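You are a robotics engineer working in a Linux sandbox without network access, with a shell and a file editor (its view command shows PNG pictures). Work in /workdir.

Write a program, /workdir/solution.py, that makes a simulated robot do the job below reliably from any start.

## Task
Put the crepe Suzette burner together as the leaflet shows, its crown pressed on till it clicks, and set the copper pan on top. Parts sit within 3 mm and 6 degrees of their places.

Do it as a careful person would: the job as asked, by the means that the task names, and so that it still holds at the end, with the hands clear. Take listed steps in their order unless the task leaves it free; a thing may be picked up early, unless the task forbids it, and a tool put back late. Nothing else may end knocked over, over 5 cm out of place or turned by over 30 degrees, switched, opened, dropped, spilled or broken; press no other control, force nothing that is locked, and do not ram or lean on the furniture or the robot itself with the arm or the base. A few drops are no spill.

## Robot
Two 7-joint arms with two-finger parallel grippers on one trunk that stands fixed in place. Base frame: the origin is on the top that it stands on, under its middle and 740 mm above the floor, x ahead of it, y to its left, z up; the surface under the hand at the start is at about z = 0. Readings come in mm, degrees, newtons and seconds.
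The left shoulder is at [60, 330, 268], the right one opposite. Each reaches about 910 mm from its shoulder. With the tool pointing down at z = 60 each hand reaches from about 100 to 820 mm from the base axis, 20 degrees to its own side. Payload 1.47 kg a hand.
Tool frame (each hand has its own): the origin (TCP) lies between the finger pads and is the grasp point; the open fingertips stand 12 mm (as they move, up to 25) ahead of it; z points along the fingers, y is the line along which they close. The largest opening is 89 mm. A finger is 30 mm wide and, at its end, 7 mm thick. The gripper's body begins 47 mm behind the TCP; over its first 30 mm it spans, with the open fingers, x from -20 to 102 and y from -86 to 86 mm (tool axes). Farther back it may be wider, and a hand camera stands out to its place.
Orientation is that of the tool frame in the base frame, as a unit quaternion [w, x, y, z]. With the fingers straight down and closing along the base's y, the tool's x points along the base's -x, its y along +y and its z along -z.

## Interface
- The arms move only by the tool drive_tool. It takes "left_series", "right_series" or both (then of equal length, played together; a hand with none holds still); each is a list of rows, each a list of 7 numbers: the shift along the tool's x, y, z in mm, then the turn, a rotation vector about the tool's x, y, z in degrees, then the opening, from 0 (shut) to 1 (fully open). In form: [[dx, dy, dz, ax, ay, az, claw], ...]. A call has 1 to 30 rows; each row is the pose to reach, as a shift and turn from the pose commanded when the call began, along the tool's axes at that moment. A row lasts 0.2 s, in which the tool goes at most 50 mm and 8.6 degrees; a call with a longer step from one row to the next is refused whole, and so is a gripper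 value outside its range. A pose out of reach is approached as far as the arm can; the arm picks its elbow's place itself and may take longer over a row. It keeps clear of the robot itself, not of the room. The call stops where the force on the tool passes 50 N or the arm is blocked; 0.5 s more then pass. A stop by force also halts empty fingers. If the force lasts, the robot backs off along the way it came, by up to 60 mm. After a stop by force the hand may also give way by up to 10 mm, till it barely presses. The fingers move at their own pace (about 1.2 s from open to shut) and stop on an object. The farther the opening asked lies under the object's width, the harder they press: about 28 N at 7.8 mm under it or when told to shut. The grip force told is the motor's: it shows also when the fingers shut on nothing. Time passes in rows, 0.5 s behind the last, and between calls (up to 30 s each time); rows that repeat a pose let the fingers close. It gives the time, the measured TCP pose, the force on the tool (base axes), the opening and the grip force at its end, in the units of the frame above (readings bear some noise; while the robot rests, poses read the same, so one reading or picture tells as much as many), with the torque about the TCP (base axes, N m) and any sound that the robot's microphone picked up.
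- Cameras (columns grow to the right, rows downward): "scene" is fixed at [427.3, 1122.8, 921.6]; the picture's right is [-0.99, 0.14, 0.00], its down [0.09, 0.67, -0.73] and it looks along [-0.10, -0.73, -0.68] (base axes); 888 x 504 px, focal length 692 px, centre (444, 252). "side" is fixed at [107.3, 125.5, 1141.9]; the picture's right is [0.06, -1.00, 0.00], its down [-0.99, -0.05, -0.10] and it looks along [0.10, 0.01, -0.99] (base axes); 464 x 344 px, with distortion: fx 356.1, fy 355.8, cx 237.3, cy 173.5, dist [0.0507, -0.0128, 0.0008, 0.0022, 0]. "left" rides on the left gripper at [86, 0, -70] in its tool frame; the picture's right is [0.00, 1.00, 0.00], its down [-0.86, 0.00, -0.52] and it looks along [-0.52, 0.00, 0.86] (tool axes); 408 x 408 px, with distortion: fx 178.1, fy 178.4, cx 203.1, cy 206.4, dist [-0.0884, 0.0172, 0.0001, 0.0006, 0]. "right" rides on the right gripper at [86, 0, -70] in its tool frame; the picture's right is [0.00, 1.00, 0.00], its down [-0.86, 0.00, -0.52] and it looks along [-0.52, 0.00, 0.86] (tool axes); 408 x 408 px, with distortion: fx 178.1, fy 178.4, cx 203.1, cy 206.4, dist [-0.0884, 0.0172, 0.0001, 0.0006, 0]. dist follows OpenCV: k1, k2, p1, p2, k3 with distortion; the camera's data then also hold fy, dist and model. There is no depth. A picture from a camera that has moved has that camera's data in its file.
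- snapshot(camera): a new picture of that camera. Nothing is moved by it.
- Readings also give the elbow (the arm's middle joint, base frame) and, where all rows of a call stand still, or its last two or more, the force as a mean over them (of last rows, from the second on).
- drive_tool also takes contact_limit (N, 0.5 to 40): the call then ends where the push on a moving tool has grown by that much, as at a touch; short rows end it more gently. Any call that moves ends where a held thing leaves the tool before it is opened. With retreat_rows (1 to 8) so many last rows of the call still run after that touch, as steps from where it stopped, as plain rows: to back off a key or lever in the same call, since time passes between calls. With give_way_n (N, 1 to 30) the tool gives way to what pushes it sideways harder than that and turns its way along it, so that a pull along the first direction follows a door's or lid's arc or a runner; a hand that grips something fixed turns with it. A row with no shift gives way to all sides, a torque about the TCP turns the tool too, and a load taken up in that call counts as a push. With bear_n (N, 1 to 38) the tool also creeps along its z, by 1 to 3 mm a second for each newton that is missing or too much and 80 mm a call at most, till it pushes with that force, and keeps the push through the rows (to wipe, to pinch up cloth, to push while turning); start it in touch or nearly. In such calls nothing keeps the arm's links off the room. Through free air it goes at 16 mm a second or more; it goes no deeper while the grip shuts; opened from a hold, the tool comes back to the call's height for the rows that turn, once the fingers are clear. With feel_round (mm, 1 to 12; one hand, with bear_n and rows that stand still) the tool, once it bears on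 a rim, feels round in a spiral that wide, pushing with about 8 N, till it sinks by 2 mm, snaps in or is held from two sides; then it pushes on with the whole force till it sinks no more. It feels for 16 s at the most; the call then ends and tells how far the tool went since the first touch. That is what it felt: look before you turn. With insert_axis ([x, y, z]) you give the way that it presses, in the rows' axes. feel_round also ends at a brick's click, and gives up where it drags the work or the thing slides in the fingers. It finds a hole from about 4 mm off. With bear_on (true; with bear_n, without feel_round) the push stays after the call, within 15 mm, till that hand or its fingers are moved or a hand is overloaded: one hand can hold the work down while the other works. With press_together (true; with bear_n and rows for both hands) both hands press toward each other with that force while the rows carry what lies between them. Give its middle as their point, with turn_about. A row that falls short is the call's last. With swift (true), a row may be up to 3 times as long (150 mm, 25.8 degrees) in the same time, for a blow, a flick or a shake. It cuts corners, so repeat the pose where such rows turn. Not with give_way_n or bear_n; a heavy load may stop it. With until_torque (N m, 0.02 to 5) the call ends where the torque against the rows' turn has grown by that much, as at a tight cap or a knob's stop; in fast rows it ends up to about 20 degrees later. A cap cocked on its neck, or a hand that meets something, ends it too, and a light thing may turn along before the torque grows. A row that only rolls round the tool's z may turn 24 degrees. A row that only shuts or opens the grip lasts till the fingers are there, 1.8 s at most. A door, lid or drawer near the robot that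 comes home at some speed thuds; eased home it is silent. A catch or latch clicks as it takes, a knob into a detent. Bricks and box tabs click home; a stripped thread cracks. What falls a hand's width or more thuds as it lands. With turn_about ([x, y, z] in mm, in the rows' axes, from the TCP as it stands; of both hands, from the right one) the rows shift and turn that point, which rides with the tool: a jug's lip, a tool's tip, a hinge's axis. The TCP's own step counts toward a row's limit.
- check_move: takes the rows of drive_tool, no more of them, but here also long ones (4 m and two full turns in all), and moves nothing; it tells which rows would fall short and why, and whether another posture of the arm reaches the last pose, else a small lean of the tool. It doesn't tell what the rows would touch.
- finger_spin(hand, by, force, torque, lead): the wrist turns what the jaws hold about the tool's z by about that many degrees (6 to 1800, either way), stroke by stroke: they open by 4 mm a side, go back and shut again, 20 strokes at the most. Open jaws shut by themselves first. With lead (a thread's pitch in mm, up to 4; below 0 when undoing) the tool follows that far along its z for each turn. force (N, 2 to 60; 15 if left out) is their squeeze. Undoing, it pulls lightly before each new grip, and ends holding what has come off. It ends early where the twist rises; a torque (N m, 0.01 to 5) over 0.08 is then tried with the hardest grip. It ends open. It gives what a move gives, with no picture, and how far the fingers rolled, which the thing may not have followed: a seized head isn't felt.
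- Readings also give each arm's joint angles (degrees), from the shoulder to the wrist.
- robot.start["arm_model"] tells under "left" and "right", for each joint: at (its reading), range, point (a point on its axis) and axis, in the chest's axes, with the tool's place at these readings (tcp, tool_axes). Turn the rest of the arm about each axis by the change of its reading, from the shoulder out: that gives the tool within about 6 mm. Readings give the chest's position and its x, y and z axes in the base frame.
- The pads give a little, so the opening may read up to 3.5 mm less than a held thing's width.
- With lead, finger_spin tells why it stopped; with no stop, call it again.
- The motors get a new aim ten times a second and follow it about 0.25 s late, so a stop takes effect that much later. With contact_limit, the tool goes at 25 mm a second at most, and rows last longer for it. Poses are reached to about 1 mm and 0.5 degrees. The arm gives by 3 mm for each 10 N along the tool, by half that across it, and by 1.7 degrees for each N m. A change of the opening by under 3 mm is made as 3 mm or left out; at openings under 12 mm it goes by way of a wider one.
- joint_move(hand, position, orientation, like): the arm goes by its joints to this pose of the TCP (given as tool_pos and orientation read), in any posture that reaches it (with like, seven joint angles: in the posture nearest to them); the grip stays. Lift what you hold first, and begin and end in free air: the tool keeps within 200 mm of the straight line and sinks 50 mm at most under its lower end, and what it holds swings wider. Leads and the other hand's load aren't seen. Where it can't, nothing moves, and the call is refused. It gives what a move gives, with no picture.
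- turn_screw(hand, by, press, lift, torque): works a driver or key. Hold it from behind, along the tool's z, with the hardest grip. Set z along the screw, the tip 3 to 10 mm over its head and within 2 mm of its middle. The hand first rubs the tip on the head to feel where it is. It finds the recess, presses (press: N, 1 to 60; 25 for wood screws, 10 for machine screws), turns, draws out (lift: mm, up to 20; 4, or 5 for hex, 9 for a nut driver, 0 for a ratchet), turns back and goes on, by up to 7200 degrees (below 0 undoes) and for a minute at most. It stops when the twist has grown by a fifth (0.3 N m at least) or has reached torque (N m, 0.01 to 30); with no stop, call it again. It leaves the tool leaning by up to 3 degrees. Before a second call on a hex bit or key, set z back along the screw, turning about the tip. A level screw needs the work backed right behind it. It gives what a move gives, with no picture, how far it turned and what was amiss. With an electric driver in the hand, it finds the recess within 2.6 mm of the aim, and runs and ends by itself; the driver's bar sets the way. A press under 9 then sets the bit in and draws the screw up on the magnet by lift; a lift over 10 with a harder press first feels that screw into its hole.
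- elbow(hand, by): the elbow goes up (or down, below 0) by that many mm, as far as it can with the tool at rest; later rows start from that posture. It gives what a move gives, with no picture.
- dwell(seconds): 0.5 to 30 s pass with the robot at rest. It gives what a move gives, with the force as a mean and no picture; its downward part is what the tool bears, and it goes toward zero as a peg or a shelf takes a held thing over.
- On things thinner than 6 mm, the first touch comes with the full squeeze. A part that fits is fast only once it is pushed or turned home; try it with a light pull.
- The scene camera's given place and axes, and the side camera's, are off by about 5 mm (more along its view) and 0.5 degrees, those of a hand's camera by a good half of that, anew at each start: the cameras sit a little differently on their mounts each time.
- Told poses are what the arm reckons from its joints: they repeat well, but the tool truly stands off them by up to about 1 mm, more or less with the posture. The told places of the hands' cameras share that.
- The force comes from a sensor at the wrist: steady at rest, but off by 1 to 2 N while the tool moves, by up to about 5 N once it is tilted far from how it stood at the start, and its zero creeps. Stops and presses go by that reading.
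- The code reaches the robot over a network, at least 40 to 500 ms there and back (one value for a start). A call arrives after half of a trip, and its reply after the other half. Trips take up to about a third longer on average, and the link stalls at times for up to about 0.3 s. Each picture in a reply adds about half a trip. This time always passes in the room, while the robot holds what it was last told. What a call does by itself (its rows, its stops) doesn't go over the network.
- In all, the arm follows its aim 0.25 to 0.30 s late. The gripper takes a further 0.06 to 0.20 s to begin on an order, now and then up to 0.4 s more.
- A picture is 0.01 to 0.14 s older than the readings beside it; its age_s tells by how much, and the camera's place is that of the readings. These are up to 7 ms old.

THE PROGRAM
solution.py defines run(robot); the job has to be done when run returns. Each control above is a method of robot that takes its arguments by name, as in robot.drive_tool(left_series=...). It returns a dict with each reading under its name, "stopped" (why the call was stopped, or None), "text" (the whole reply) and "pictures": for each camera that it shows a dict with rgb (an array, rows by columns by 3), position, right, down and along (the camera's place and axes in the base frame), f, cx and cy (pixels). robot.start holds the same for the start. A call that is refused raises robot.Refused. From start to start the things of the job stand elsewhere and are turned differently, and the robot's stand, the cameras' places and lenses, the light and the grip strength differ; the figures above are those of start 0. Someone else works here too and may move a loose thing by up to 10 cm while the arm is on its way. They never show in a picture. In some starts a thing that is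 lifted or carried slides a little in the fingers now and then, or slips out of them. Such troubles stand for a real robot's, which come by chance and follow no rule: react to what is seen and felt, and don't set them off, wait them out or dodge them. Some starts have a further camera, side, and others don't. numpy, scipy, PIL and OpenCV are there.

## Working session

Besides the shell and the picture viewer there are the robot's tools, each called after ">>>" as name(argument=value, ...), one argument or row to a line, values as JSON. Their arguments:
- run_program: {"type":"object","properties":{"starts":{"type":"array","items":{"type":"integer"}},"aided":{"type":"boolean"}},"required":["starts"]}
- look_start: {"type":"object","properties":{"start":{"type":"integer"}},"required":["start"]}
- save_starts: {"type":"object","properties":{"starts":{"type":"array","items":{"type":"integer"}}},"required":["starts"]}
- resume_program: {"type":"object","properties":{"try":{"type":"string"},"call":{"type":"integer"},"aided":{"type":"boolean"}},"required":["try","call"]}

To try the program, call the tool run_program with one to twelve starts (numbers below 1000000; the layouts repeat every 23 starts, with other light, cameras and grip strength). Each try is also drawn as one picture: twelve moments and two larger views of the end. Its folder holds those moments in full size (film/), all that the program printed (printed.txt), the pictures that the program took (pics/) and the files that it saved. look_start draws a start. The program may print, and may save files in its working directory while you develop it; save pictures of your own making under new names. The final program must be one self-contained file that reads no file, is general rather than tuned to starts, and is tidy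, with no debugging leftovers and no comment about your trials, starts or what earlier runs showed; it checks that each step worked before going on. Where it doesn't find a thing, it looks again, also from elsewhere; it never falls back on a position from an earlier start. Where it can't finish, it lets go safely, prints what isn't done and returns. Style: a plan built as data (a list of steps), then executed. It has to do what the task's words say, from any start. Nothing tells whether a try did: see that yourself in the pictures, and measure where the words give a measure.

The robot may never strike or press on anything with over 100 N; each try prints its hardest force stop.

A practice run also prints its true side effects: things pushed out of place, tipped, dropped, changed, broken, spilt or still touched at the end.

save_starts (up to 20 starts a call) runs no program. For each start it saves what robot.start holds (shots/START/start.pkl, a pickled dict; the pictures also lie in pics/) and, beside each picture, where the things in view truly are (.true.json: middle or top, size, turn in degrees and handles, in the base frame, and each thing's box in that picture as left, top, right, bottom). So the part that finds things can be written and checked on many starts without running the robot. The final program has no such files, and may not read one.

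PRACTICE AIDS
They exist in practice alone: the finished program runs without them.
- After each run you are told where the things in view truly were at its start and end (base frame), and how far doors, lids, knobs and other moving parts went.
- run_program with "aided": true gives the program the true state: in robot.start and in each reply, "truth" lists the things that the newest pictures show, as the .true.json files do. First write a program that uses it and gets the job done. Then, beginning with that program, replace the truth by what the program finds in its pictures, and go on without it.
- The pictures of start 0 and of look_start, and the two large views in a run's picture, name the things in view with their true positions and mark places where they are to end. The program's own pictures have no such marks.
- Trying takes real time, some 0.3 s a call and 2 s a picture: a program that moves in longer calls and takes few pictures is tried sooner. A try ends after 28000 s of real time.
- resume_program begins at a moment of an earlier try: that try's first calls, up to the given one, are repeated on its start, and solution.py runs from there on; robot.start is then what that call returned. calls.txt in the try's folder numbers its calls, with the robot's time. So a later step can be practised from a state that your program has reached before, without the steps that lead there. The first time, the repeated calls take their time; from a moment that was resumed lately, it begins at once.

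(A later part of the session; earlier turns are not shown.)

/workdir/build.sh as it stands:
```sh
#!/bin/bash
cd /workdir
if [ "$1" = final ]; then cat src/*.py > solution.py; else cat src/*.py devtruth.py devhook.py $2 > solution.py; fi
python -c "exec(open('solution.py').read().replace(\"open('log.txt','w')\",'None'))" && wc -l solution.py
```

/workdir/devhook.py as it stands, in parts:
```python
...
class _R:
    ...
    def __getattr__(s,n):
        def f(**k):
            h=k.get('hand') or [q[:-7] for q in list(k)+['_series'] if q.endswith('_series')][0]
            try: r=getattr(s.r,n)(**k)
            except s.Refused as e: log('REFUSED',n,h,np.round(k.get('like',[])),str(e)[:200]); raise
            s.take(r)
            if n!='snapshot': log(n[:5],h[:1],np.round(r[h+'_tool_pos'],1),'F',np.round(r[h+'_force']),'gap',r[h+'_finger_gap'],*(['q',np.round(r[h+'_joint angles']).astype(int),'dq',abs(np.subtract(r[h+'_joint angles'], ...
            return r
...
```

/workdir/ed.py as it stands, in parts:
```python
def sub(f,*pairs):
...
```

```bash
cd /workdir && cat src/f_hand.py src/g_cell.py
```

```text
# ----------------------------------------------------------------------------
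# The hands
# ----------------------------------------------------------------------------

class Trouble(Exception):
    """Something did not go as it should have."""


class Lost(Trouble):
    """A thing is not where it was thought to be."""

    def __init__(self, thing):
        super().__init__(f"the {thing.shape.name} is not where it was")
        self.thing = thing


class Thing:
    """A shape that stands on the table or rides on a bearer: another thing or a hand."""

    def __init__(self, shape, pose, bearer=None):
        self.shape, self.bearer = shape, bearer
        self.pose = pose

    @property
    def pose(self):
        return self.bearer.pose @ self.local if self.bearer else self.local

    @pose.setter
    def pose(self, pose):
        self.local = inverse(self.bearer.pose) @ pose if self.bearer else pose

    def ride_on(self, bearer):
        pose, self.bearer = self.pose, bearer
        self.pose = pose


class Hand:
    """One arm with its gripper, as the robot's controls move it."""

    def __init__(self, robot, name):
        self.robot, self.name = robot, name
        self.arm = Arm(name, robot.start)
        self.mount = None
        self.load = None
        self.opening = FULL_GAP
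        self.heard = ""
        self.play = np.eye(4)
        self.read(robot.start)

    @property
    def pose(self):
        return self.reading @ self.play

    def read(self, reply):
        w, *vector = reply[f"{self.name}_orientation"]
        self.reading = frame(reply[f"{self.name}_tool_pos"], Rotation.from_quat([*vector, w]).as_matrix())
        self.joints = np.array(reply[f"{self.name}_joint angles"])
        self.gap = reply[f"{self.name}_finger_gap"]
        self.heard += str(reply.get("heard") or "")
        return reply

    def follow_camera(self, picture):
        """Reckon the tool's pose from its camera's, which takes in the joints' play."""
        self.play = inverse(self.reading) @ camera_pose(picture) @ inverse(CAMERA)

    def check_load(self):
        if self.load and self.gap < 1:
            thing, self.load = self.load, None
            thing.ride_on(None)
            raise Lost(thing)

    def balls(self):
        """Balls in the tool frame that cover the gripper and its load."""
        if not self.load:
            return gripper_balls(self.gap)
        points = carry(self.load.local, self.load.shape.edges[::5, :3])
        return np.vstack([gripper_balls(self.gap), np.c_[points, np.full(len(points), 3)]])

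    def glide(self, target, pace=20.0, **options):
        """Move the tool straight to a pose, by `pace` mm a row. Tells whether it was stopped."""
        twist = to_twist(inverse(self.pose) @ target)
        count = int(np.clip(np.ceil(max(length(twist[:3]) / pace, length(twist[3:]) / 5)), 1, 29))
        rows = [[*(twist * min(row / count, 1)).tolist(), self.opening / FULL_GAP] for row in range(1, count + 2)]
        reply = self.read(self.robot.drive_tool(**{f"{self.name}_series": rows}, **options))
        self.check_load()
        return bool(reply["stopped"])

    def rise(self, height, pace=20.0):
        return self.glide(shift(z=height) @ self.pose, pace)

    def grip(self, opening):
        self.opening = opening
        self.glide(self.pose)

    def swing(self, goal):
        """Go straight through joint space to a posture, in legs that the controller accepts."""
        poses = self.arm.tool(np.linspace(self.joints, goal, 21))
        places = poses[:, :3, 3]
        bow = length(places - np.linspace(places[0], places[-1], 21)).max()
        if bow < 100 and places[:, Z].min() > places[[0, -1], Z].min() - 30:
            *vector, w = Rotation.from_matrix(poses[-1, :3, :3]).as_quat().tolist()
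            try:
                reply = self.read(self.robot.joint_move(
                    hand=self.name, position=places[-1].tolist(), orientation=[w, *vector], like=goal.tolist()))
            except self.robot.Refused as refusal:
                if abs(goal - self.joints).max() < 15:
                    raise Trouble(f"the {self.name} arm cannot go on: {refusal}") from None
            else:
                self.check_load()
                if reply["stopped"]:
                    raise Trouble(f"the {self.name} arm was stopped: {reply['stopped']}")
                return
        self.swing((self.joints + goal) / 2)
        self.swing(goal)


# ----------------------------------------------------------------------------
# The work cell: what stands where, and how the arms get about and look around in it
# ----------------------------------------------------------------------------

LOOSE_THINGS = Block(shift(), 85, half_x=3000, half_y=3000)  # the layer in which anything may stand
RESTS = np.array([(azimuth, back, 0, elbow, 0, 180 - back - elbow, 0) for azimuth in (-55, -30, -80, 0, -105, 25)
                  for back, elbow in ((-45, 135), (-20, 115), (-20, 135))], float)
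FAIR_COST = 25.0
SURE, LIKELY = 0.33, 0.38   # the least score of a close fit, and the least likeness on a chart


def level(place, turning, height=0.5):
    """The spread of a thing that stands on a level surface."""
    return np.array([place, place, height, 0.1, 0.1, turning])


class Cell:
    def __init__(self, robot):
        self.robot = robot
        self.hands = [Hand(robot, name) for name in ("left", "right")]
        self.things = []

    def thing(self, shape):
        return next(thing for thing in self.things if thing.shape is shape)

    def other(self, hand):
        return self.hands[hand is self.hands[0]]

    def riders(self, thing):
        return [rider for rider in self.things if rider.bearer is thing]

    # Moving

    def room(self, hand, without=None, close=False):
        """The blocks that a hand has to keep off, but for the other arm's moving links."""
        other = self.other(hand).arm
        blocks = POLE + other.column + [other.shoulder_room] * close
        for thing in self.things:
            if thing is not without and thing is not hand.load:
                known = close and BASE in (thing.shape, getattr(thing.bearer, "shape", None))
                blocks += [block.placed(thing.pose, 4 if known else 1) for block in thing.shape.bulk]
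        return blocks

    @staticmethod
    def arm_blocks(hand, joints):
        centres, radii = hand.arm.balls(joints, gripper_balls(FULL_GAP))
        return [Block(shift(*centre) @ shift(z=-radius), 2 * radius, radius)
                for centre, radius in zip(centres, radii) if radius > 15]

    def air(self, hand):
        """The blocks that bound the free air in which an arm travels."""
        other = self.other(hand)
        return self.room(hand) + [LOOSE_THINGS] + self.arm_blocks(other, other.joints)

    def travel(self, hand, joints):
        """Take an arm through free air to a posture."""
        path = hand.arm.path(hand.joints, joints, hand.balls(), self.air(hand))
        if path is None:
            raise Trouble(f"there is no way through for the {hand.name} arm")
        for posture in path:
            hand.swing(posture)

    def rest(self, hand, passing):
        """Where an arm may stay folded up, clear of these postures of the other; None if it does already."""
        rests, balls = np.vstack([hand.joints, RESTS]), gripper_balls(FULL_GAP)
        spare = np.minimum(hand.arm.clearance(rests, balls, self.room(hand) + [LOOSE_THINGS]) + 20, 45)
        for joints in passing:
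            spare = np.minimum(spare, hand.arm.clearance(rests, balls, self.arm_blocks(self.other(hand), joints)))
        spare[0] += 5 if length(RESTS - hand.joints).min() < 20 else -np.inf
        best = np.argmax(spare - 0.3 * np.arange(len(rests)))
        return rests[best] if best else None

    def make_way(self, hand, stances=()):
        """Fold the other arm up, so that this one can take these stances."""
        other = self.other(hand)
        rest = self.rest(other, [found.joints for found in stances])
        if rest is None:
            return
        if (other.arm.clearance(rest, other.balls(), self.arm_blocks(hand, hand.joints)) < PATH_MARGIN
                or other.arm.path(other.joints, rest, other.balls(), self.air(other)) is None):
            own = self.rest(hand, np.linspace(other.joints, rest, 6))
            if own is not None:
                self.travel(hand, own)
        self.travel(other, rest)

    def outlook(self, hand, tools, limit=FAIR_COST):
        """The best stance in free air among these poses of the tool, if there is any."""
        return best_stance(hand.arm, tools, 0, hand.balls(), self.air(hand), limit, hand.joints)

    def look_over(self, hand, place, heights):
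        """Views of a place by a hand's camera, from as many sides as there are heights."""
        self.make_way(hand)
        yaws = []
        for height in heights:
            options = {yaw: self.outlook(hand, [
                upright(*place[:2], height, yaw) @ shift(0.2 * height) @ turn(Y, tilt) @ FINGERS_DOWN
                for tilt in (0, 15, -15)], 12) for yaw in range(0, 360, 20)}
            options = {yaw: found for yaw, found in options.items() if found}
            if options:
                yaws.append(min(options, key=lambda yaw: options[yaw].cost
                                - abs(wrap(np.subtract(yaws, yaw))).min(initial=120) / 12))
                self.travel(hand, options[yaws[-1]].joints)
                yield self.look(hand.name)

    # Looking

    def view(self, camera, picture):
        balls = [block.balls() for block in POLE + self.hands[0].arm.column + self.hands[1].arm.column]
        carrier = None
        for hand in self.hands:
            covering = np.column_stack(hand.arm.balls(hand.joints, gripper_balls(hand.gap)))
            balls.append(covering[:LOWER_BALLS.start] if hand.name == camera else covering)
            carrier = hand if hand.name == camera else carrier
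        if carrier is None:
            return View(picture, np.eye(4), np.vstack(balls))
        carrier.follow_camera(picture)
        mount = np.eye(4) if carrier.mount is None else carrier.mount
        return View(picture, mount, np.vstack(balls), carrier.pose, carrier.gap)

    def look(self, camera):
        return self.view(camera, self.robot.snapshot(camera=camera)["pictures"][camera])

    def screens(self, thing):
        """What stands near enough to hide a thing, apart from its riders."""
        return [(near.pose, near.shape.solid) for near in self.things if near is not thing
                and near.bearer is not thing and length((near.pose - thing.pose)[:3, 3]) < 220]

    def whole(self, thing):
        """The shape of a thing with all that rides on it."""
        riders = [(rider.shape, rider.local) for rider in self.riders(thing)]
        return joined([(thing.shape, np.eye(4))] + riders) if riders else thing.shape

    def measure(self, thing, views, spread, pivot=None):
        """Correct a thing's pose by these views, which have to bear it out."""
        spread = np.multiply(spread, (1, 1, 1, 1, 1, bool(thing.shape.period or pivot is not None)))
        found = fit(self.whole(thing), thing.pose, views, spread, self.screens(thing), pivot)
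        if found.score < SURE:
            raise Lost(thing)
        thing.pose = found.pose

    def pick_out(self, thing, chart, allowed):
        """Look for a thing on a chart, where nothing else stands. Tells whether it was found."""
        points = np.dstack([chart.places, np.full(allowed.shape, 1.0)])
        others = [near for near in self.things if near is not thing and near.bearer is not thing]
        for block in POLE[:1] + [hand.arm.column[0] for hand in self.hands] + [
                replace(block, bore=0).placed(near.pose) for near in others for block in near.shape.bulk]:
            allowed = allowed & (np.maximum(block.distance(points), block.least) > 7)
        pose, likeness = chart.candidates(thing.shape, allowed, 1)[0]
        if likeness < LIKELY:
            return False
        thing.pose = pose
        shape, screens = self.whole(thing), self.screens(thing)
        if thing.shape is GUARD:
            pose = best_turn(shape, pose, chart.views, screens)
        thing.pose = fit(shape, pose, chart.views, level(3, 4 * bool(shape.period)), screens).pose
        return True

    def inspect(self, thing):
        """Look at a thing from close by, to tell which way round it and its riders stand."""
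        place = thing.pose[:3, 3]
        for hand in sorted(self.hands, key=lambda hand: abs(length(place[:2] - hand.arm.shoulder[:2]) - 380)):
            if hand.mount is None:
                self.calibrate(hand)
            views = list(self.look_over(hand, place, (140, 140, 140)))
            if views:
                break
        else:
            raise Trouble(f"no hand can look at the {thing.shape.name}")
        self.measure(thing, views, level(4, 4))
        for part in [thing] + self.riders(thing):
            fits = [fit(part.shape, part.pose @ twin, views, level(1, 1), self.screens(part))
                    for twin in [np.eye(4), *part.shape.lookalikes]]
            part.pose = max(fits, key=lambda found: found.score).pose

    def sweep(self, azimuths):
        """Views of the whole table: from the fixed cameras and from each hand at these bearings."""
        views = []
        for hand in self.hands:
            self.make_way(hand)
            for azimuth in azimuths:
                foot = shift(*hand.arm.shoulder[:2])
                found = self.outlook(hand, [
                    foot @ turn(Z, -hand.arm.side * (azimuth + more)) @ upright(reach, 0, 330) @ turn(Y, -8)
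                    @ turn(Z, 180) @ FINGERS_DOWN for more, reach in ((0, 330), (0, 260), (-15, 260), (15, 260))])
                if found:
                    self.travel(hand, found.joints)
                    views.append(self.look(hand.name))
        self.make_way(self.hands[0])
        return views + [self.look(camera) for camera in self.robot.start["pictures"] if camera in ("scene", "side")]

    def table_chart(self, views):
        chart = Chart(views, (-300, -950), (950, 950), 2.5)
        return chart, between(chart.places[..., X], -150, 800) & (abs(chart.places[..., Y]) < 800)

    def find_again(self, thing):
        """Search for a thing that has gone from its place: near there first, then all over the table."""
        was = thing.pose[:3, 3]
        for hand in sorted(self.hands, key=lambda hand: (not hand.load, length(hand.pose[:3, 3] - was))):
            views = []
            for view in self.look_over(hand, was, (240, 240, 300)):
                views.append(view)
                chart = Chart(views, was[:2] - 330, was[:2] + 330)
                if len(views) > 1 and self.pick_out(thing, chart, length(chart.places - was[:2]) < 150):
                    return
        if not self.pick_out(thing, *self.table_chart(self.sweep((95, 50, 0, -45)))):
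            raise Trouble(f"the {thing.shape.name} is nowhere to be seen")

    def calibrate(self, hand):
        """Find out how a hand's camera sits on it, by looking at the base from several sides."""
        base, views, poses = self.thing(BASE), [], []
        lowest = 135 + 50 * any(rider.shape is GUARD for rider in self.riders(base))
        for view in self.look_over(hand, base.pose[:3, 3], np.add(lowest, (80, 0, 0, 80, 0))):
            views.append(view)
            seen = fit(self.whole(base), base.pose, views[-1:], (5, 5, 4, 0.5, 0.5, 3), self.screens(base))
            if seen.score < SURE:
                raise Lost(base)
            poses.append(seen.pose)
        if len(views) < 3:
            raise Trouble(f"the {hand.name} hand cannot look at the base from enough sides")
        mount, pose, score = mounting(self.whole(base), views, poses, self.screens(base))
        if score < 0.3:
            raise Lost(base)
        hand.mount, base.pose = mount, pose
```

```bash
cd /workdir && cat src/h_plan.py; cat dev.py sv.py lg.sh devtruth.py ed.py; cat runs/015_start14/log.txt | tail -30
```

```text
# ----------------------------------------------------------------------------
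# The steps of the job
# ----------------------------------------------------------------------------

LIFT = 110.0        # parts are lifted this high before they are carried
CLOSE_LOOK = 45.0   # the last look at a part is taken from this far above its grasp
TOUCH = 8.0         # N, the push that counts as a touch
ATTEMPTS = 8


class FindLeaflet:
    """The leaflet and the wall behind it bound the space that the arms may use."""

    title = "find the leaflet"

    def do(self, cell):
        views = [cell.view(*shown) for shown in cell.robot.start["pictures"].items()]
        for nod in (20, -40, None):
            chart = Chart(views, (-300, -1000), (1200, 1000), 6.0)
            allowed = between(length(chart.places), 300, 950) & (chart.places[..., X] > 0)
            pose, likeness = chart.candidates(LEAFLET, allowed, 1)[0]
            if likeness > 0.6:
                cell.things.append(Thing(LEAFLET, fit(LEAFLET, pose, views, level(5, 2, 2)).pose))
                return
            if nod:
                for hand in cell.hands:
                    hand.glide(shift(z=50) @ hand.pose @ turn(Y, nod), contact_limit=TOUCH)
                views = [cell.look(camera) for camera in cell.robot.start["pictures"]]
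        raise Trouble("the leaflet is nowhere to be seen")


class FindParts:
    title = "find the parts"

    def do(self, cell):
        missing, views = [BASE, PAN, GUARD, RACK, CROWN, WICK, REGULATOR, CUP], []
        for azimuths in ((80, 15, -50), (110, 50, -20)):
            views += cell.sweep(azimuths)
            chart, allowed = cell.table_chart(views)
            for shape in list(missing):
                thing = Thing(shape, np.eye(4))
                if cell.pick_out(thing, chart, allowed):
                    cell.things.append(thing)
                    missing.remove(shape)
            if not missing:
                rack = cell.thing(RACK)
                cell.things += [Thing(SUPPORT, rack.pose @ slot @ shift(2.5), rack) for slot in SLOTS]
                return
        raise Trouble(f"the {missing[0].name} is nowhere to be seen")


@dataclass
class Inspect:
    title: str
    shape: Shape

    def do(self, cell):
        for _ in range(3):
            try:
                return cell.inspect(cell.thing(self.shape))
            except Lost as trouble:
                print(f"{self.title}: {trouble}")
                cell.find_again(trouble.thing)
        raise Trouble("it did not work out")


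@dataclass
class Choice:
    cost: float
    hand: Hand
    part: Thing
    grasp: Grasp
    take: Stance
    put: Stance


@dataclass
class Fitting:
    """Take a part and set it in its place on the burner."""

    title: str
    shape: Shape
    seat: np.ndarray     # its pose on the base
    mate: Shape          # the part that it has to fit
    mate_seat: np.ndarray
    hover: float         # it is brought to this height above its seat
    poise: float         # and lined up at this one
    clicks: bool = False

    def do(self, cell):
        self.choice, self.tried = None, []
        lost = None
        for _ in range(ATTEMPTS):
            try:
                if lost:
                    cell.find_again(lost)
                    lost = None
                if not (self.choice and self.choice.hand.load):
                    self.fetch(cell)
                return self.fit_in(cell)
            except Lost as trouble:
                print(f"{self.title}: {trouble}")
                lost = trouble.thing.bearer if getattr(trouble.thing.bearer, "shape", None) else trouble.thing
            except Trouble as trouble:
                print(f"{self.title}: {trouble}")
        raise Trouble("it did not work out")

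    def goal(self, cell):
        """The part's place: on the middle of its mate, wherever that has come to sit."""
        pose = cell.thing(self.mate).pose
        yaw = yaw_of(pose if self.mate.period else cell.thing(BASE).pose)
        return upright(*pose[:2, 3], cell.thing(BASE).pose[Z, 3], yaw) @ self.seat

    def choose(self, cell):
        """The hand, the part and the grasp that make for the easiest reach at both ends."""
        base, best = cell.thing(BASE), None
        parts = [thing for thing in cell.things if thing.shape is self.shape and thing.bearer is not base]
        for part in [self.choice.part] if self.choice else parts:
            for hand in cell.hands:
                room = cell.room(hand, part, close=True)
                for grasp in sorted(self.shape.grasps, key=lambda grasp: grasp.cost):
                    cost = grasp.cost + 2 * (hand.mount is None) + 6 * self.tried.count((hand, id(grasp)))
                    limit = (best.cost if best else 2 * FAIR_COST) - cost
                    take = best_stance(hand.arm, [pose @ grasp.tool for pose in turns_of(self.shape, part.pose)],
                                       LIFT, grasp_balls(grasp, grasp.opening), room, limit)
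                    put = take and best_stance(
                        hand.arm, [pose @ grasp.tool for pose in turns_of(self.shape, self.goal(cell))],
                        self.hover, grasp_balls(grasp, grasp.width + 12), room, limit - take.cost)
                    if put:
                        best = Choice(cost + take.cost + put.cost, hand, part, grasp, take, put)
        if best is None:
            raise Trouble(f"no hand can bring the {self.shape.name} to its place")
        return best

    def fetch(self, cell):
        choice = self.choice = self.choose(cell)
        hand, part, grasp = choice.hand, choice.part, choice.grasp
        if hand.mount is None:
            cell.calibrate(hand)
        part.pose = choice.take.tool @ inverse(grasp.tool)
        hand.grip(grasp.opening)
        cell.make_way(hand, [choice.take, choice.put])
        cell.travel(hand, choice.take.joints)
        views = [cell.look(hand.name)]
        if part.bearer:
            cell.measure(part.bearer, views, level(4, 3))
        else:
            cell.measure(part, views, level(4, 3))
        try:
            ready = part.pose @ grasp.tool @ shift(z=-grasp.inset)
            hand.glide(shift(z=0 if grasp.inset else CLOSE_LOOK) @ ready, contact_limit=TOUCH)
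            views.append(cell.look(hand.name))
            cell.measure(part, views[1:], level(1.5, 1.5))
            cell.measure(part, views, level(1, 1))
            hand.glide(part.pose @ grasp.tool, contact_limit=TOUCH)
            if length((hand.pose - part.pose @ grasp.tool)[:3, 3]) > 4:
                raise Lost(part)
            hand.grip(0)
            if abs(hand.gap - grasp.width) > 3.5:
                raise Lost(part)
        except Trouble:
            hand.grip(grasp.opening)
            hand.glide(hand.pose @ shift(z=-grasp.inset))
            hand.glide(shift(z=LIFT) @ choice.take.tool)
            raise
        self.origin = part.pose
        part.ride_on(hand)
        hand.load = part
        part.local[Y, 3] = inverse(grasp.tool)[Y, 3]
        self.measure_hold(cell, cell.look(hand.name), wide=False)
        hand.rise(LIFT, pace=12)
        self.measure_hold(cell, cell.look(hand.name), wide=True)

    def measure_hold(self, cell, view, wide):
        """Find how the part lies in the fingers, in which it may have swung or slid."""
        hand, part = self.choice.hand, self.choice.part
        spread = np.array([1.5, 0.3, 1.5, 1, 2, 1]) * (2 if wide else 1)
        if self.shape is PAN and wide:
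            spread[3] = 9
        pivot = hand.pose @ shift(z=finger_reach(hand.gap) - 10)
        found = fit(self.shape, part.pose, [view], spread, cell.screens(part), pivot)
        if found.score < SURE:
            raise Trouble(f"it does not show how the {self.shape.name} lies in the fingers")
        part.pose = found.pose

    def fit_in(self, cell):
        hand, part, grasp = self.choice.hand, self.choice.part, self.choice.grasp
        base = cell.thing(BASE)
        put = best_stance(hand.arm, [pose @ inverse(part.local) for pose in turns_of(self.shape, self.goal(cell))],
                          self.hover, grasp_balls(grasp, grasp.width + 12), cell.room(hand, close=True),
                          2 * FAIR_COST, hand.joints)
        if put is None:
            raise Trouble(f"the {hand.name} hand cannot reach the place")
        turned = turn(Z, yaw_of(inverse(self.goal(cell)) @ put.tool @ part.local))

        def aim(height=0.0):
            return shift(z=height) @ self.goal(cell) @ turned @ inverse(part.local)

        cell.make_way(hand, [put])
        cell.travel(hand, put.joints)
        view = cell.look(hand.name)
        self.measure_hold(cell, view, wide=True)
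        cell.measure(base, [view], level(3, 2))
        for _ in range(3):
            hand.glide(aim(self.poise), contact_limit=TOUCH)
            view = cell.look(hand.name)
            self.measure_hold(cell, view, wide=False)
            cell.measure(base, [view], level(1, 0.7))
            if length(to_twist(inverse(hand.pose) @ aim(self.poise))) < 1.5:
                break
        hand.heard = ""
        for aside in (0, 0.8, -0.8, 1.6, -1.6):
            hand.glide(aim(-5) @ shift(0, aside), pace=5, contact_limit=TOUCH)
            if self.clicks and "snap" not in hand.heard:
                hand.glide(aim(-8), pace=2, contact_limit=30)
            high = hand.pose[Z, 3] - aim()[Z, 3]
            if high < 3:
                break
            hand.glide(aim(high + 3))
        else:
            hand.glide(aim(self.hover))
            raise Trouble(f"the {self.shape.name} does not go in")
        cell.look(hand.name)
        part.pose = self.goal(cell)
        part.ride_on(base)
        hand.load = None
        hand.grip(grasp.width + 12)
        if grasp.inset:
            hand.glide(hand.pose @ shift(z=-grasp.inset))
        hand.rise(55)
        views = [cell.look(hand.name)]
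        hand.rise(self.hover - 15)
        views.append(cell.look(hand.name))
        cell.measure(base, views, level(1, 0.7))
        cell.measure(part, views, (1, 1, 1.5, 1.5, 1.5, 1.5))
        print(f"{self.title}: done", to_twist(inverse(self.seat) @ part.local).round(1), hand.heard)


def grasp_balls(grasp, gap):
    """The gripper's bulk at a grasp and on its way there along the fingers."""
    balls = gripper_balls(gap)
    return np.vstack([balls, balls - (0, 0, grasp.inset, 0)]) if grasp.inset else balls


class StandBack:
    title = "take the hands away"

    def do(self, cell):
        for hand in cell.hands:
            cell.make_way(hand)


def build_plan():
    return [
        FindLeaflet(),
        FindParts(),
        Fitting("set the fuel cup in the base's ring", CUP, shift(z=24), BASE, None, 80, 16),
        Fitting("put the wick block in the cup", WICK, shift(z=28), CUP, None, 70, 38),
        Fitting("press the crown on", CROWN, shift(z=50), WICK, None, 60, 38, clicks=True),
        Fitting("lay the regulator on the crown", REGULATOR, upright(0, 0, 65, -90), WICK, None, 50, 26),
        Inspect("see where the wind guard has its window", GUARD),
        Fitting("set the wind guard over them", GUARD, shift(z=16), BASE, None, 95, 62),
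        Inspect("see which way the pan supports face", RACK),
        *[Fitting(f"set pan support {number} in its notch", SUPPORT, turn(Z, notch) @ shift(58.5, 0, 70), GUARD, None, 60, 37)
          for number, notch in enumerate(NOTCHES, 1)],
        Fitting("set the pan on top", PAN, shift(z=112), BASE, None, 50, 15),
        StandBack(),
    ]


def run(robot):
    cell, plan = Cell(robot), build_plan()
    for index, step in enumerate(plan):
        try:
            step.do(cell)
        except Trouble as trouble:
            print(f"Stopped: {trouble}. Not done: {'; '.join(left.title for left in plan[index:])}.")
            return
import pickle,time,sys,glob,os
exec(''.join(open(f).read() for f in sorted(glob.glob('src/[a-e]_*.py'))+['devtruth.py']))
from show_truth import truth
from geo import save,grid
from meas import pack
np.set_printoptions(suppress=True,linewidth=200,precision=2)
ST0=pickle.load(open('shots/0/start.pkl','rb')); ARMS={h:Arm(h,ST0) for h in('left','right')}
FIXED=np.vstack([b.balls() for b in POLE+ARMS['left'].column+ARMS['right'].column])
def start_view(st,cam):
    B=[FIXED]
    for h,a in ARMS.items():
        c,r=a.balls(st[h+'_joint angles'],gripper_balls(89)); b=np.c_[c,r]; B.append(b[:10] if h==cam else b)
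    return View(st['pictures'][cam],np.eye(4),np.vstack(B),ARMS[cam].tool(st[cam+'_joint angles']) if cam in ARMS else None)
def load(run,n,mount=np.eye(4)):
    p=pickle.load(open(f'runs/{run}/{n}.pkl','rb')); v=View(p,mount,FIXED,p['tool'],p['gap']); v.p=p
    v.hand=min(ARMS,key=lambda h:length(ARMS[h].tool(p['joints'])[:3,3]-p['tool'][:3,3])); return v
def draw(v,items,zoom=2,crop=True,label=''):
    im=cv2.resize((255*np.clip(v.rgb/215.,0,1)**.75).astype(np.uint8),None,fx=zoom,fy=zoom,interpolation=cv2.INTER_CUBIC); U=[]
    for shape,pose,screens in items:
        E=v.visible(shape,pose,screens)
        if len(E)<2: continue
        uv,st=v.project(inverse(v.pose)@pose,E); n=st[:,::-1]*(1,-1)/length(st)[:,None]; o,d=v.seek(uv,n,1.25); U.append(uv)
        for q,ok in zip(uv,(d>0)&(abs(o)<.6)): cv2.circle(im,np.int32(((q+.5)*zoom-.5)*16),9,(0,255,0) if ok else (255,0,0),-1,cv2.LINE_AA,4)
    if crop and U:
        U=np.vstack(U); lo=np.maximum((U.min(0)-12)*zoom,0).astype(int); hi=((U.max(0)+12)*zoom).astype(int); im=np.ascontiguousarray(im[lo[1]:hi[1],lo[0]:hi[0]])
    cv2.putText(im,label,(2,12),0,.45,(255,0,255),1); return im
def err(shape,P,T):
    d=to_twist(inverse(T)@P)
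    if shape.period==0: d=np.r_[P[:3,3]-T[:3,3],lean_of(P),0,0]
    else: d[5]=wrap(d[5],shape.period)
    return d.round(1)
exec(''.join(open(f).read() for f in sorted(glob.glob('src/[f-h]_*.py'))))
SH={s.name:s for s in (BASE,CUP,WICK,CROWN,REGULATOR,GUARD,SUPPORT,RACK,PAN,LEAFLET)}
class Fake:
    start=ST0
def replay(run,n):
    p=pickle.load(open(f'runs/{run}/v{n}.pkl','rb')); c=Cell(Fake)
    for h,(q,g) in zip(c.hands,p['arms']):
        h.joints,h.gap,h.reading=q,g,h.arm.tool(q)
        if h.name==p['camera']: h.reading=p["tool"]; h.mount=p['mount']
    for name,P,b in p['things']: c.things.append(Thing(SH[name],P))
    for t,(name,P,b) in zip(c.things,p['things']):
        if b=='hand': h=min(c.hands,key=lambda h:length((h.pose-P)[:3,3])); h.load=t; t.ride_on(h)
        elif b: t.ride_on(c.thing(SH[b]))
    v=c.view(p['camera'],p); v.p=p; return c,v
def true_of(v,shape,near=None):
    T=[(P,t) for t in v.p['truth'] for S,P in [truth_pose(t)] if S is shape]
    return T[0][0] if near is None else min(T,key=lambda k:length((k[0]-near)[:2,3]))[0]
from dev import *
# sv.py RUN shape-word n1 n2 ... : overlay of the believed pose (from the next pickle if it has the same pose of the hand) after a refit
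run,word=sys.argv[1:3]; ims=[]
for n in map(int,sys.argv[3:]):
    c,v=replay(run,n); ts=[t for t in c.things if word in t.shape.name]
    t=min(ts,key=lambda t:length((t.pose-v.pose)[:3,3])); f=fit(c.whole(t),t.pose,[v],[1.5,1.5,1,1,1,1],c.screens(t))
    im=draw(v,[(c.whole(t),f.pose,c.screens(t))],4,label=f'{n} s{f.score:.2f}'); ims.append(im)
save('v/a.png',pack(ims,1800))
#!/bin/bash
# lg.sh RUN from-pattern nlines
awk "/$2/{f=1} f" /workdir/runs/$1/log.txt | head -${3:-40} | sed -E 's/ [0-9.]+s$//; s/-0\.0/0/g; s/\.0([], ])/\1/g; s/, /,/g; s/  +/ /g' | cut -c1-${4:-135}
def truth_pose(t):
    n=t['name']; P=upright(*t['centre'][:2],0,t['yaw'])
    if n=='flame regulator': return REGULATOR,P@shift(0,47.5)@turn(Z,-90)
    if n=='copper pan': return PAN,P@shift(-55)
    if n=='pan support': return SUPPORT,P@shift(2.5,0,4)
    S={'burner base':BASE,'fuel cup':CUP,'wick block':WICK,'burner crown':CROWN,'copper wind guard':GUARD,'slotted block':RACK,'leaflet':LEAFLET}.get(n)
    return S,P
def sub(f,*pairs):
    p='/workdir/'+f if '.' in f else [k for k in __import__('glob').glob('/workdir/src/*.py') if k.split('/')[-1].startswith(f+'_')][0]
    s=open(p).read()
    for a,b in zip(pairs[::2],pairs[1::2]):
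        if isinstance(a,tuple):
            i=s.index(a[0]); j=s.index(a[1],i) if a[1] else len(s); s=s[:i]+b+s[j:]
        else:
            assert s.count(a)==1,(s.count(a),a); s=s.replace(a,b)
    open(p,'w').write(s)
4 joint l [202.4, 534.1, 342.7] F [-0.0, -0.0, 0.0] gap 88.8 q [-54, -45, -1, 135, -1, 90, 1] dq 1.4  
6 drive r [566.6, -56.2, 262.3] F [-0.0, 0.0, 0.0] gap 15.6  
8 joint r [447.9, -363.3, 142.0] F [0.0, 0.0, 0.0] gap 15.6 q [-30, 12, 10, 121, 28, 78, -55] dq 2.83  
12 drive r [454.6, -382.0, 55.9] F [0.0, 0.0, 0.0] gap 15.6  
14 drive r [448.3, -363.1, 32.3] F [0.0, 0.0, 0.0] gap 15.6  
16 drive r [448.1, -362.6, 33.0] F [-0.0, 2.0, 2.0] gap 5.2  
19 drive r [448.4, -363.2, 142.2] F [0.0, 0.0, -4.0] gap 5.2  
```

```bash
cd /workdir && python - <<'E'
from ed import sub
sub('devhook.py',"""            h=k.get('hand') or [q[:-7] for q in list(k)+['_series'] if q.endswith('_series')][0]
""","""            h=k.get('hand') or [q[:-7] for q in list(k)+['right_series'] if q.endswith('_series')][0]
""")
E
./build.sh dev e2.py
```

```text
1663 solution.py
```

>>> run_program(
  starts=[14],
  aided=true,
)

```text
start 14: the program ran to its end; ended at 182 s after 108 calls; force stops 0; side effects: none; picture: runs/016_start14/film.png
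truly, at the start (base frame, mm): burner base middle [166.0, 57.0, 36.0], turned 95.0 degrees; fuel cup middle [184.0, 534.0, 18.0], turned -131.0 degrees; wick block middle [441.0, 298.0, 27.0], turned 12.0 degrees; flame regulator middle [286.0, 284.0, 8.0], turned 113.0 degrees; copper wind guard middle [184.0, -175.0, 42.0], turned -146.0 degrees; pan support middle [238.0, 415.0, 29.0], turned -79.0 degrees; pan support middle [282.0, 423.0, 29.0], turned -79.0 degrees; pan support middle [326.0, 432.0, 29.0], turned -79.0 degrees; copper pan middle [415.0, -330.0, 22.0], turned -89.0 degrees; burner crown middle [411.0, 179.0, 7.0], turned 117.0 degrees; leaflet middle [621.0, 115.0, 133.0], turned -88.0 degrees; slotted block middle [282.0, 421.0, 8.0], turned -79.0 degrees; can of fruit middle [657.0, -420.0, 58.0], turned -96.0 degrees
truly, at the end (base frame, mm): burner base middle [166.0, 57.0, 36.0], turned 95.0 degrees; fuel cup middle [184.0, 534.0, 18.0], turned -131.0 degrees; wick block middle [441.0, 298.0, 27.0], turned 12.0 degrees; flame regulator middle [286.0, 284.0, 8.0], turned 113.0 degrees; copper wind guard middle [184.0, -175.0, 42.0], turned -146.0 degrees; pan support middle [238.0, 415.0, 29.0], turned -79.0 degrees; pan support middle [282.0, 423.0, 29.0], turned -79.0 degrees; pan support middle [326.0, 432.0, 29.0], turned -79.0 degrees; copper pan middle [424.0, -371.0, 22.0], turned -86.0 degrees; burner crown middle [411.0, 179.0, 7.0], turned 117.0 degrees; can of fruit middle [657.0, -420.0, 58.0], turned -96.0 degrees; slotted block middle [282.0, 421.0, 8.0], turned -79.0 degrees
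rim20 short [-0.5 -0.4 -0.3] gap 5.2 | up 5.2 1 | 5s 5.2 1 [-0.1, 0.2, -4.5] [-0.37, -0.14, 0.0] | carried 5.2 1 | down 5.2 1 [ 0. -1.] 1
rim20d6 short [ 0.8 -1.  -5.2] gap 5.2 | up 5.2 1 | 5s 5.2 1 [0.1, -0.1, -4.3] [-0.34, -0.12, 0.0] | carried 5.2 1 | down 5.2 1 [ 1. -1.] 0
rim180d6 short [-0.1  0.2 -0.3] gap 5.6 | up 5.6 1 | 5s 5.6 1 [0.1, -0.1, -4.5] [0.52, 0.02, -0.02] | carried 5.6 1 | down 5.6 1 [0. 1.] 0
rim60d6 short [ 0.2 -0.5  0.7] gap 4.4 | up 4.4 1 | 5s 4.4 1 [-0.1, 0.2, -4.2] [-0.15, -0.37, -0.01] | carried 4.4 1 | down 4.4 1 [ 0. -1.] 1
root short [0.6 0.5 0.5] gap 15.6 | up 15.9 40 | 5s 15.9 40 [-0.1, 0.0, -4.4] [-0.28, -0.01, 0.0] | carried 15.9 40 | down 15.9 37 [-1. -7.] 0
```

```bash
cd /workdir; ./lg.sh 016_start14 'joint' 70 | cut -c1-120; ls runs/016_start14 runs/016_start14/pics | head -50
```

```text
4 joint l [202.4,533.8,343.1] F [0,0,0] gap 88.8 q [-54,-45,-1,135,-1,90,1] dq 1.4 
6 drive r [566.6,-56.2,262.3] F [0,0,0] gap 15.6 
8 joint r [447.8,-362.9,142] F [0,0,0] gap 15.6 q [-30,12,9,121,28,78,-54] dq 2.43 
12 drive r [455.4,-381.9,55.9] F [0,0,0] gap 15.6 
15 drive r [447.3,-363.1,32.2] F [0,0,0] gap 15.6 
16 drive r [447.6,-362.7,32.9] F [0,2,2] gap 5.2 
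19 drive r [447.5,-364,141.5] F [0,0,-4] gap 5.2 
25 dwell r [447.6,-363.9,141.3] F [0,0,-4] gap 5.2 
27 joint r [402.4,-265.7,249.3] F [0,0,-4] gap 5.2 q [-20,-4,11,121,28,93,-15] dq 4.7 
29 joint r [448,-364.8,141.3] F [0,0,-4] gap 5.2 q [-26,12,5,121,28,78,-55] dq 1.3 
34 drive r [448.1,-362.1,32.8] F [0,0,-3] gap 5.2 STOP stopped in row 13 (right hand): the force on the tool change 
36 drive r [448.2,-362.2,32.8] F [0,0,0] gap 10 
37 drive r [457.1,-386,63.7] F [0,0,0] gap 10 
39 drive r [456.7,-385.9,153.9] F [0,0,0] gap 10 
40 drive r [456.8,-385.9,153.8] F [0,0,0] gap 15.9 
41 joint r [448,-359.4,137.3] F [0,0,0] gap 15.9 q [-25,12,5,121,28,78,-56] dq 0.1 
45 drive r [456.4,-383.4,55.2] F [0,0,0] gap 15.9 
47 drive r [449.3,-363.8,31.4] F [0,0,0] gap 15.9 
49 drive r [449.1,-362.7,32] F [-1,2,3] gap 8.4 
50 drive r [449.5,-362.2,31.1] F [0,0,1] gap 8 STOP stopped in row 2 (right hand): the force on the tool changed 
51 drive r [449.5,-361.9,31.5] F [-1,2,2] gap 5.2 
54 drive r [449.6,-362.5,140.6] F [0,0,-4] gap 5.2 
60 dwell r [449.6,-362.4,140.5] F [0,0,-4] gap 5.2 
62 joint r [404.4,-264.1,249.1] F [0,0,-4] gap 5.2 q [-18,-3,9,120,28,94,-16] dq 4.6 
64 joint r [449.3,-362.7,140.2] F [0,0,-4] gap 5.2 q [-24,12,3,120,28,78,-56] dq 1.1 
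69 drive r [449.9,-361.8,31.3] F [-1,0,-3] gap 5.2 STOP stopped in row 13 (right hand): the force on the tool change 
71 drive r [450,-361.8,31.4] F [0,0,0] gap 10 
72 drive r [459.6,-386.1,61.8] F [0,0,0] gap 10 
74 drive r [459.2,-385.6,151.6] F [0,0,0] gap 10 
75 drive r [459.3,-385.5,151.5] F [0,0,0] gap 15.9 
77 joint r [389.6,-292.7,194.3] F [0,0,0] gap 15.9 q [-4,1,13,120,-3,89,-1] dq 10.76 
79 joint r [411,-186.1,136.3] F [0,0,0] gap 15.9 q [36,9,4,126,-32,76,55] dq 2.03 
83 drive r [409.8,-163.1,57.1] F [0,0,0] gap 15.9 
85 drive r [411.2,-184.5,32.8] F [0,0,0] gap 15.9 
87 drive r [411.2,-184.5,32.7] F [0,0,0] gap 8 
88 drive r [411.1,-187.3,27.9] F [0,0,0] gap 8 
89 drive r [411.2,-187.4,28.2] F [0,-1,1] gap 5.6 
92 drive r [410.7,-185.4,137.4] F [0,0,-5] gap 5.6 
98 dwell r [410.9,-185.4,137.3] F [0,0,-4] gap 5.6 
100 joint r [358.6,-159.9,246.9] F [0,0,-5] gap 5.6 q [42,-7,10,126,-31,90,94] dq 6.3 
102 joint r [411,-185.5,136.6] F [0,0,-5] gap 5.6 q [35,9,5,125,-32,76,54] dq 0.5 
107 drive r [411.4,-186.8,28.1] F [0,0,-3] gap 5.6 STOP stopped in row 13 (right hand): the force on the tool change 
108 drive r [411.5,-186.8,28.2] F [0,0,0] gap 10 
110 drive r [410.2,-160.8,58.9] F [0,0,0] gap 10 
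112 drive r [410.3,-161.5,149] F [0,0,0] gap 10 
113 drive r [410.3,-161.5,148.9] F [0,0,0] gap 15.9 
115 joint r [469.4,-236.7,202.2] F [0,0,0] gap 15.9 q [13,20,5,96,-9,98,-8] dq 2.36 
117 joint r [493.9,-318.5,137] F [0,0,0] gap 15.9 q [-14,30,10,95,10,93,-69] dq 0.41 
121 drive r [515.8,-329.6,56.4] F [0,0,0] gap 15.9 
124 drive r [496.9,-320,32] F [0,0,0] gap 15.9 
125 drive r [496.9,-320.1,32] F [0,0,0] gap 8 
126 drive r [493.1,-317.4,26.9] F [0,0,0] gap 8 
128 drive r [492.8,-317.2,27.3] F [-2,1,2] gap 4.4 
131 drive r [494.4,-318,136.6] F [0,0,-4] gap 4.4 
137 dwell r [494.3,-318,136.5] F [0,0,-4] gap 4.4 
138 joint r [436,-236.2,264.4] F [0,0,-4] gap 4.4 q [-3,15,11,94,10,108,-29] dq 0.7 
140 joint r [494.3,-318.2,135.9] F [0,0,-4] gap 4.4 q [-14,30,10,94,10,93,-69] dq 0.4 
146 drive r [492.9,-317,27.2] F [-1,0,3] gap 4.4 
148 drive r [493,-317,27.2] F [0,0,0] gap 10 
149 drive r [514.4,-329.4,56.4] F [0,0,0] gap 10 
151 drive r [514.9,-328.7,146.1] F [0,0,0] gap 10 
152 drive r [514.9,-328.7,146] F [0,0,0] gap 34.8 
156 joint r [419.9,-384.6,145.2] F [0,0,0] gap 34.8 q [-10,-14,1,146,0,48,78] dq 1.4 
161 drive r [418.5,-385.5,34.5] F [0,0,0] gap 34.8 
163 drive r [419.3,-384.5,34.8] F [1,0,0] gap 15.6 
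166 drive r [419.1,-385.5,145.1] F [0,0,-4] gap 15.9 
172 dwell r [418.9,-385.3,144.7] F [0,0,-4] gap 15.9 
174 joint r [380.8,-311.5,214.7] F [0,0,-4] gap 15.9 q [0,-28,2,146,2,63,116] dq 1.7 
176 joint r [418.6,-385.9,145.1] F [0,0,-4] gap 15.9 q [-10,-14,1,146,1,48,77] dq 0.2 
177 drive r [418.4,-385.2,134] F [0,0,-4] gap 15.9 STOP stopped in row 3 (right hand): the force on the tool changed 
runs/016_start14:
calls.txt
film
film.png
log.txt
pics
printed.txt
solution.py
v1.pkl
v10.pkl
v2.pkl
v3.pkl
v4.pkl
v5.pkl
v6.pkl
v7.pkl
v8.pkl
v9.pkl

runs/016_start14/pics:
000_left.json
000_left.png
000_right.json
000_right.png
000_scene.json
000_scene.png
000_side.json
000_side.png
009_right.json
009_right.png
012_right.json
012_right.png
013_right.json
013_right.png
016_right.json
016_right.png
019_right.json
019_right.png
022_right.json
022_right.png
026_right.json
026_right.png
037_right.json
037_right.png
039_right.json
039_right.png
040_right.json
040_right.png
043_right.json
043_right.png
```

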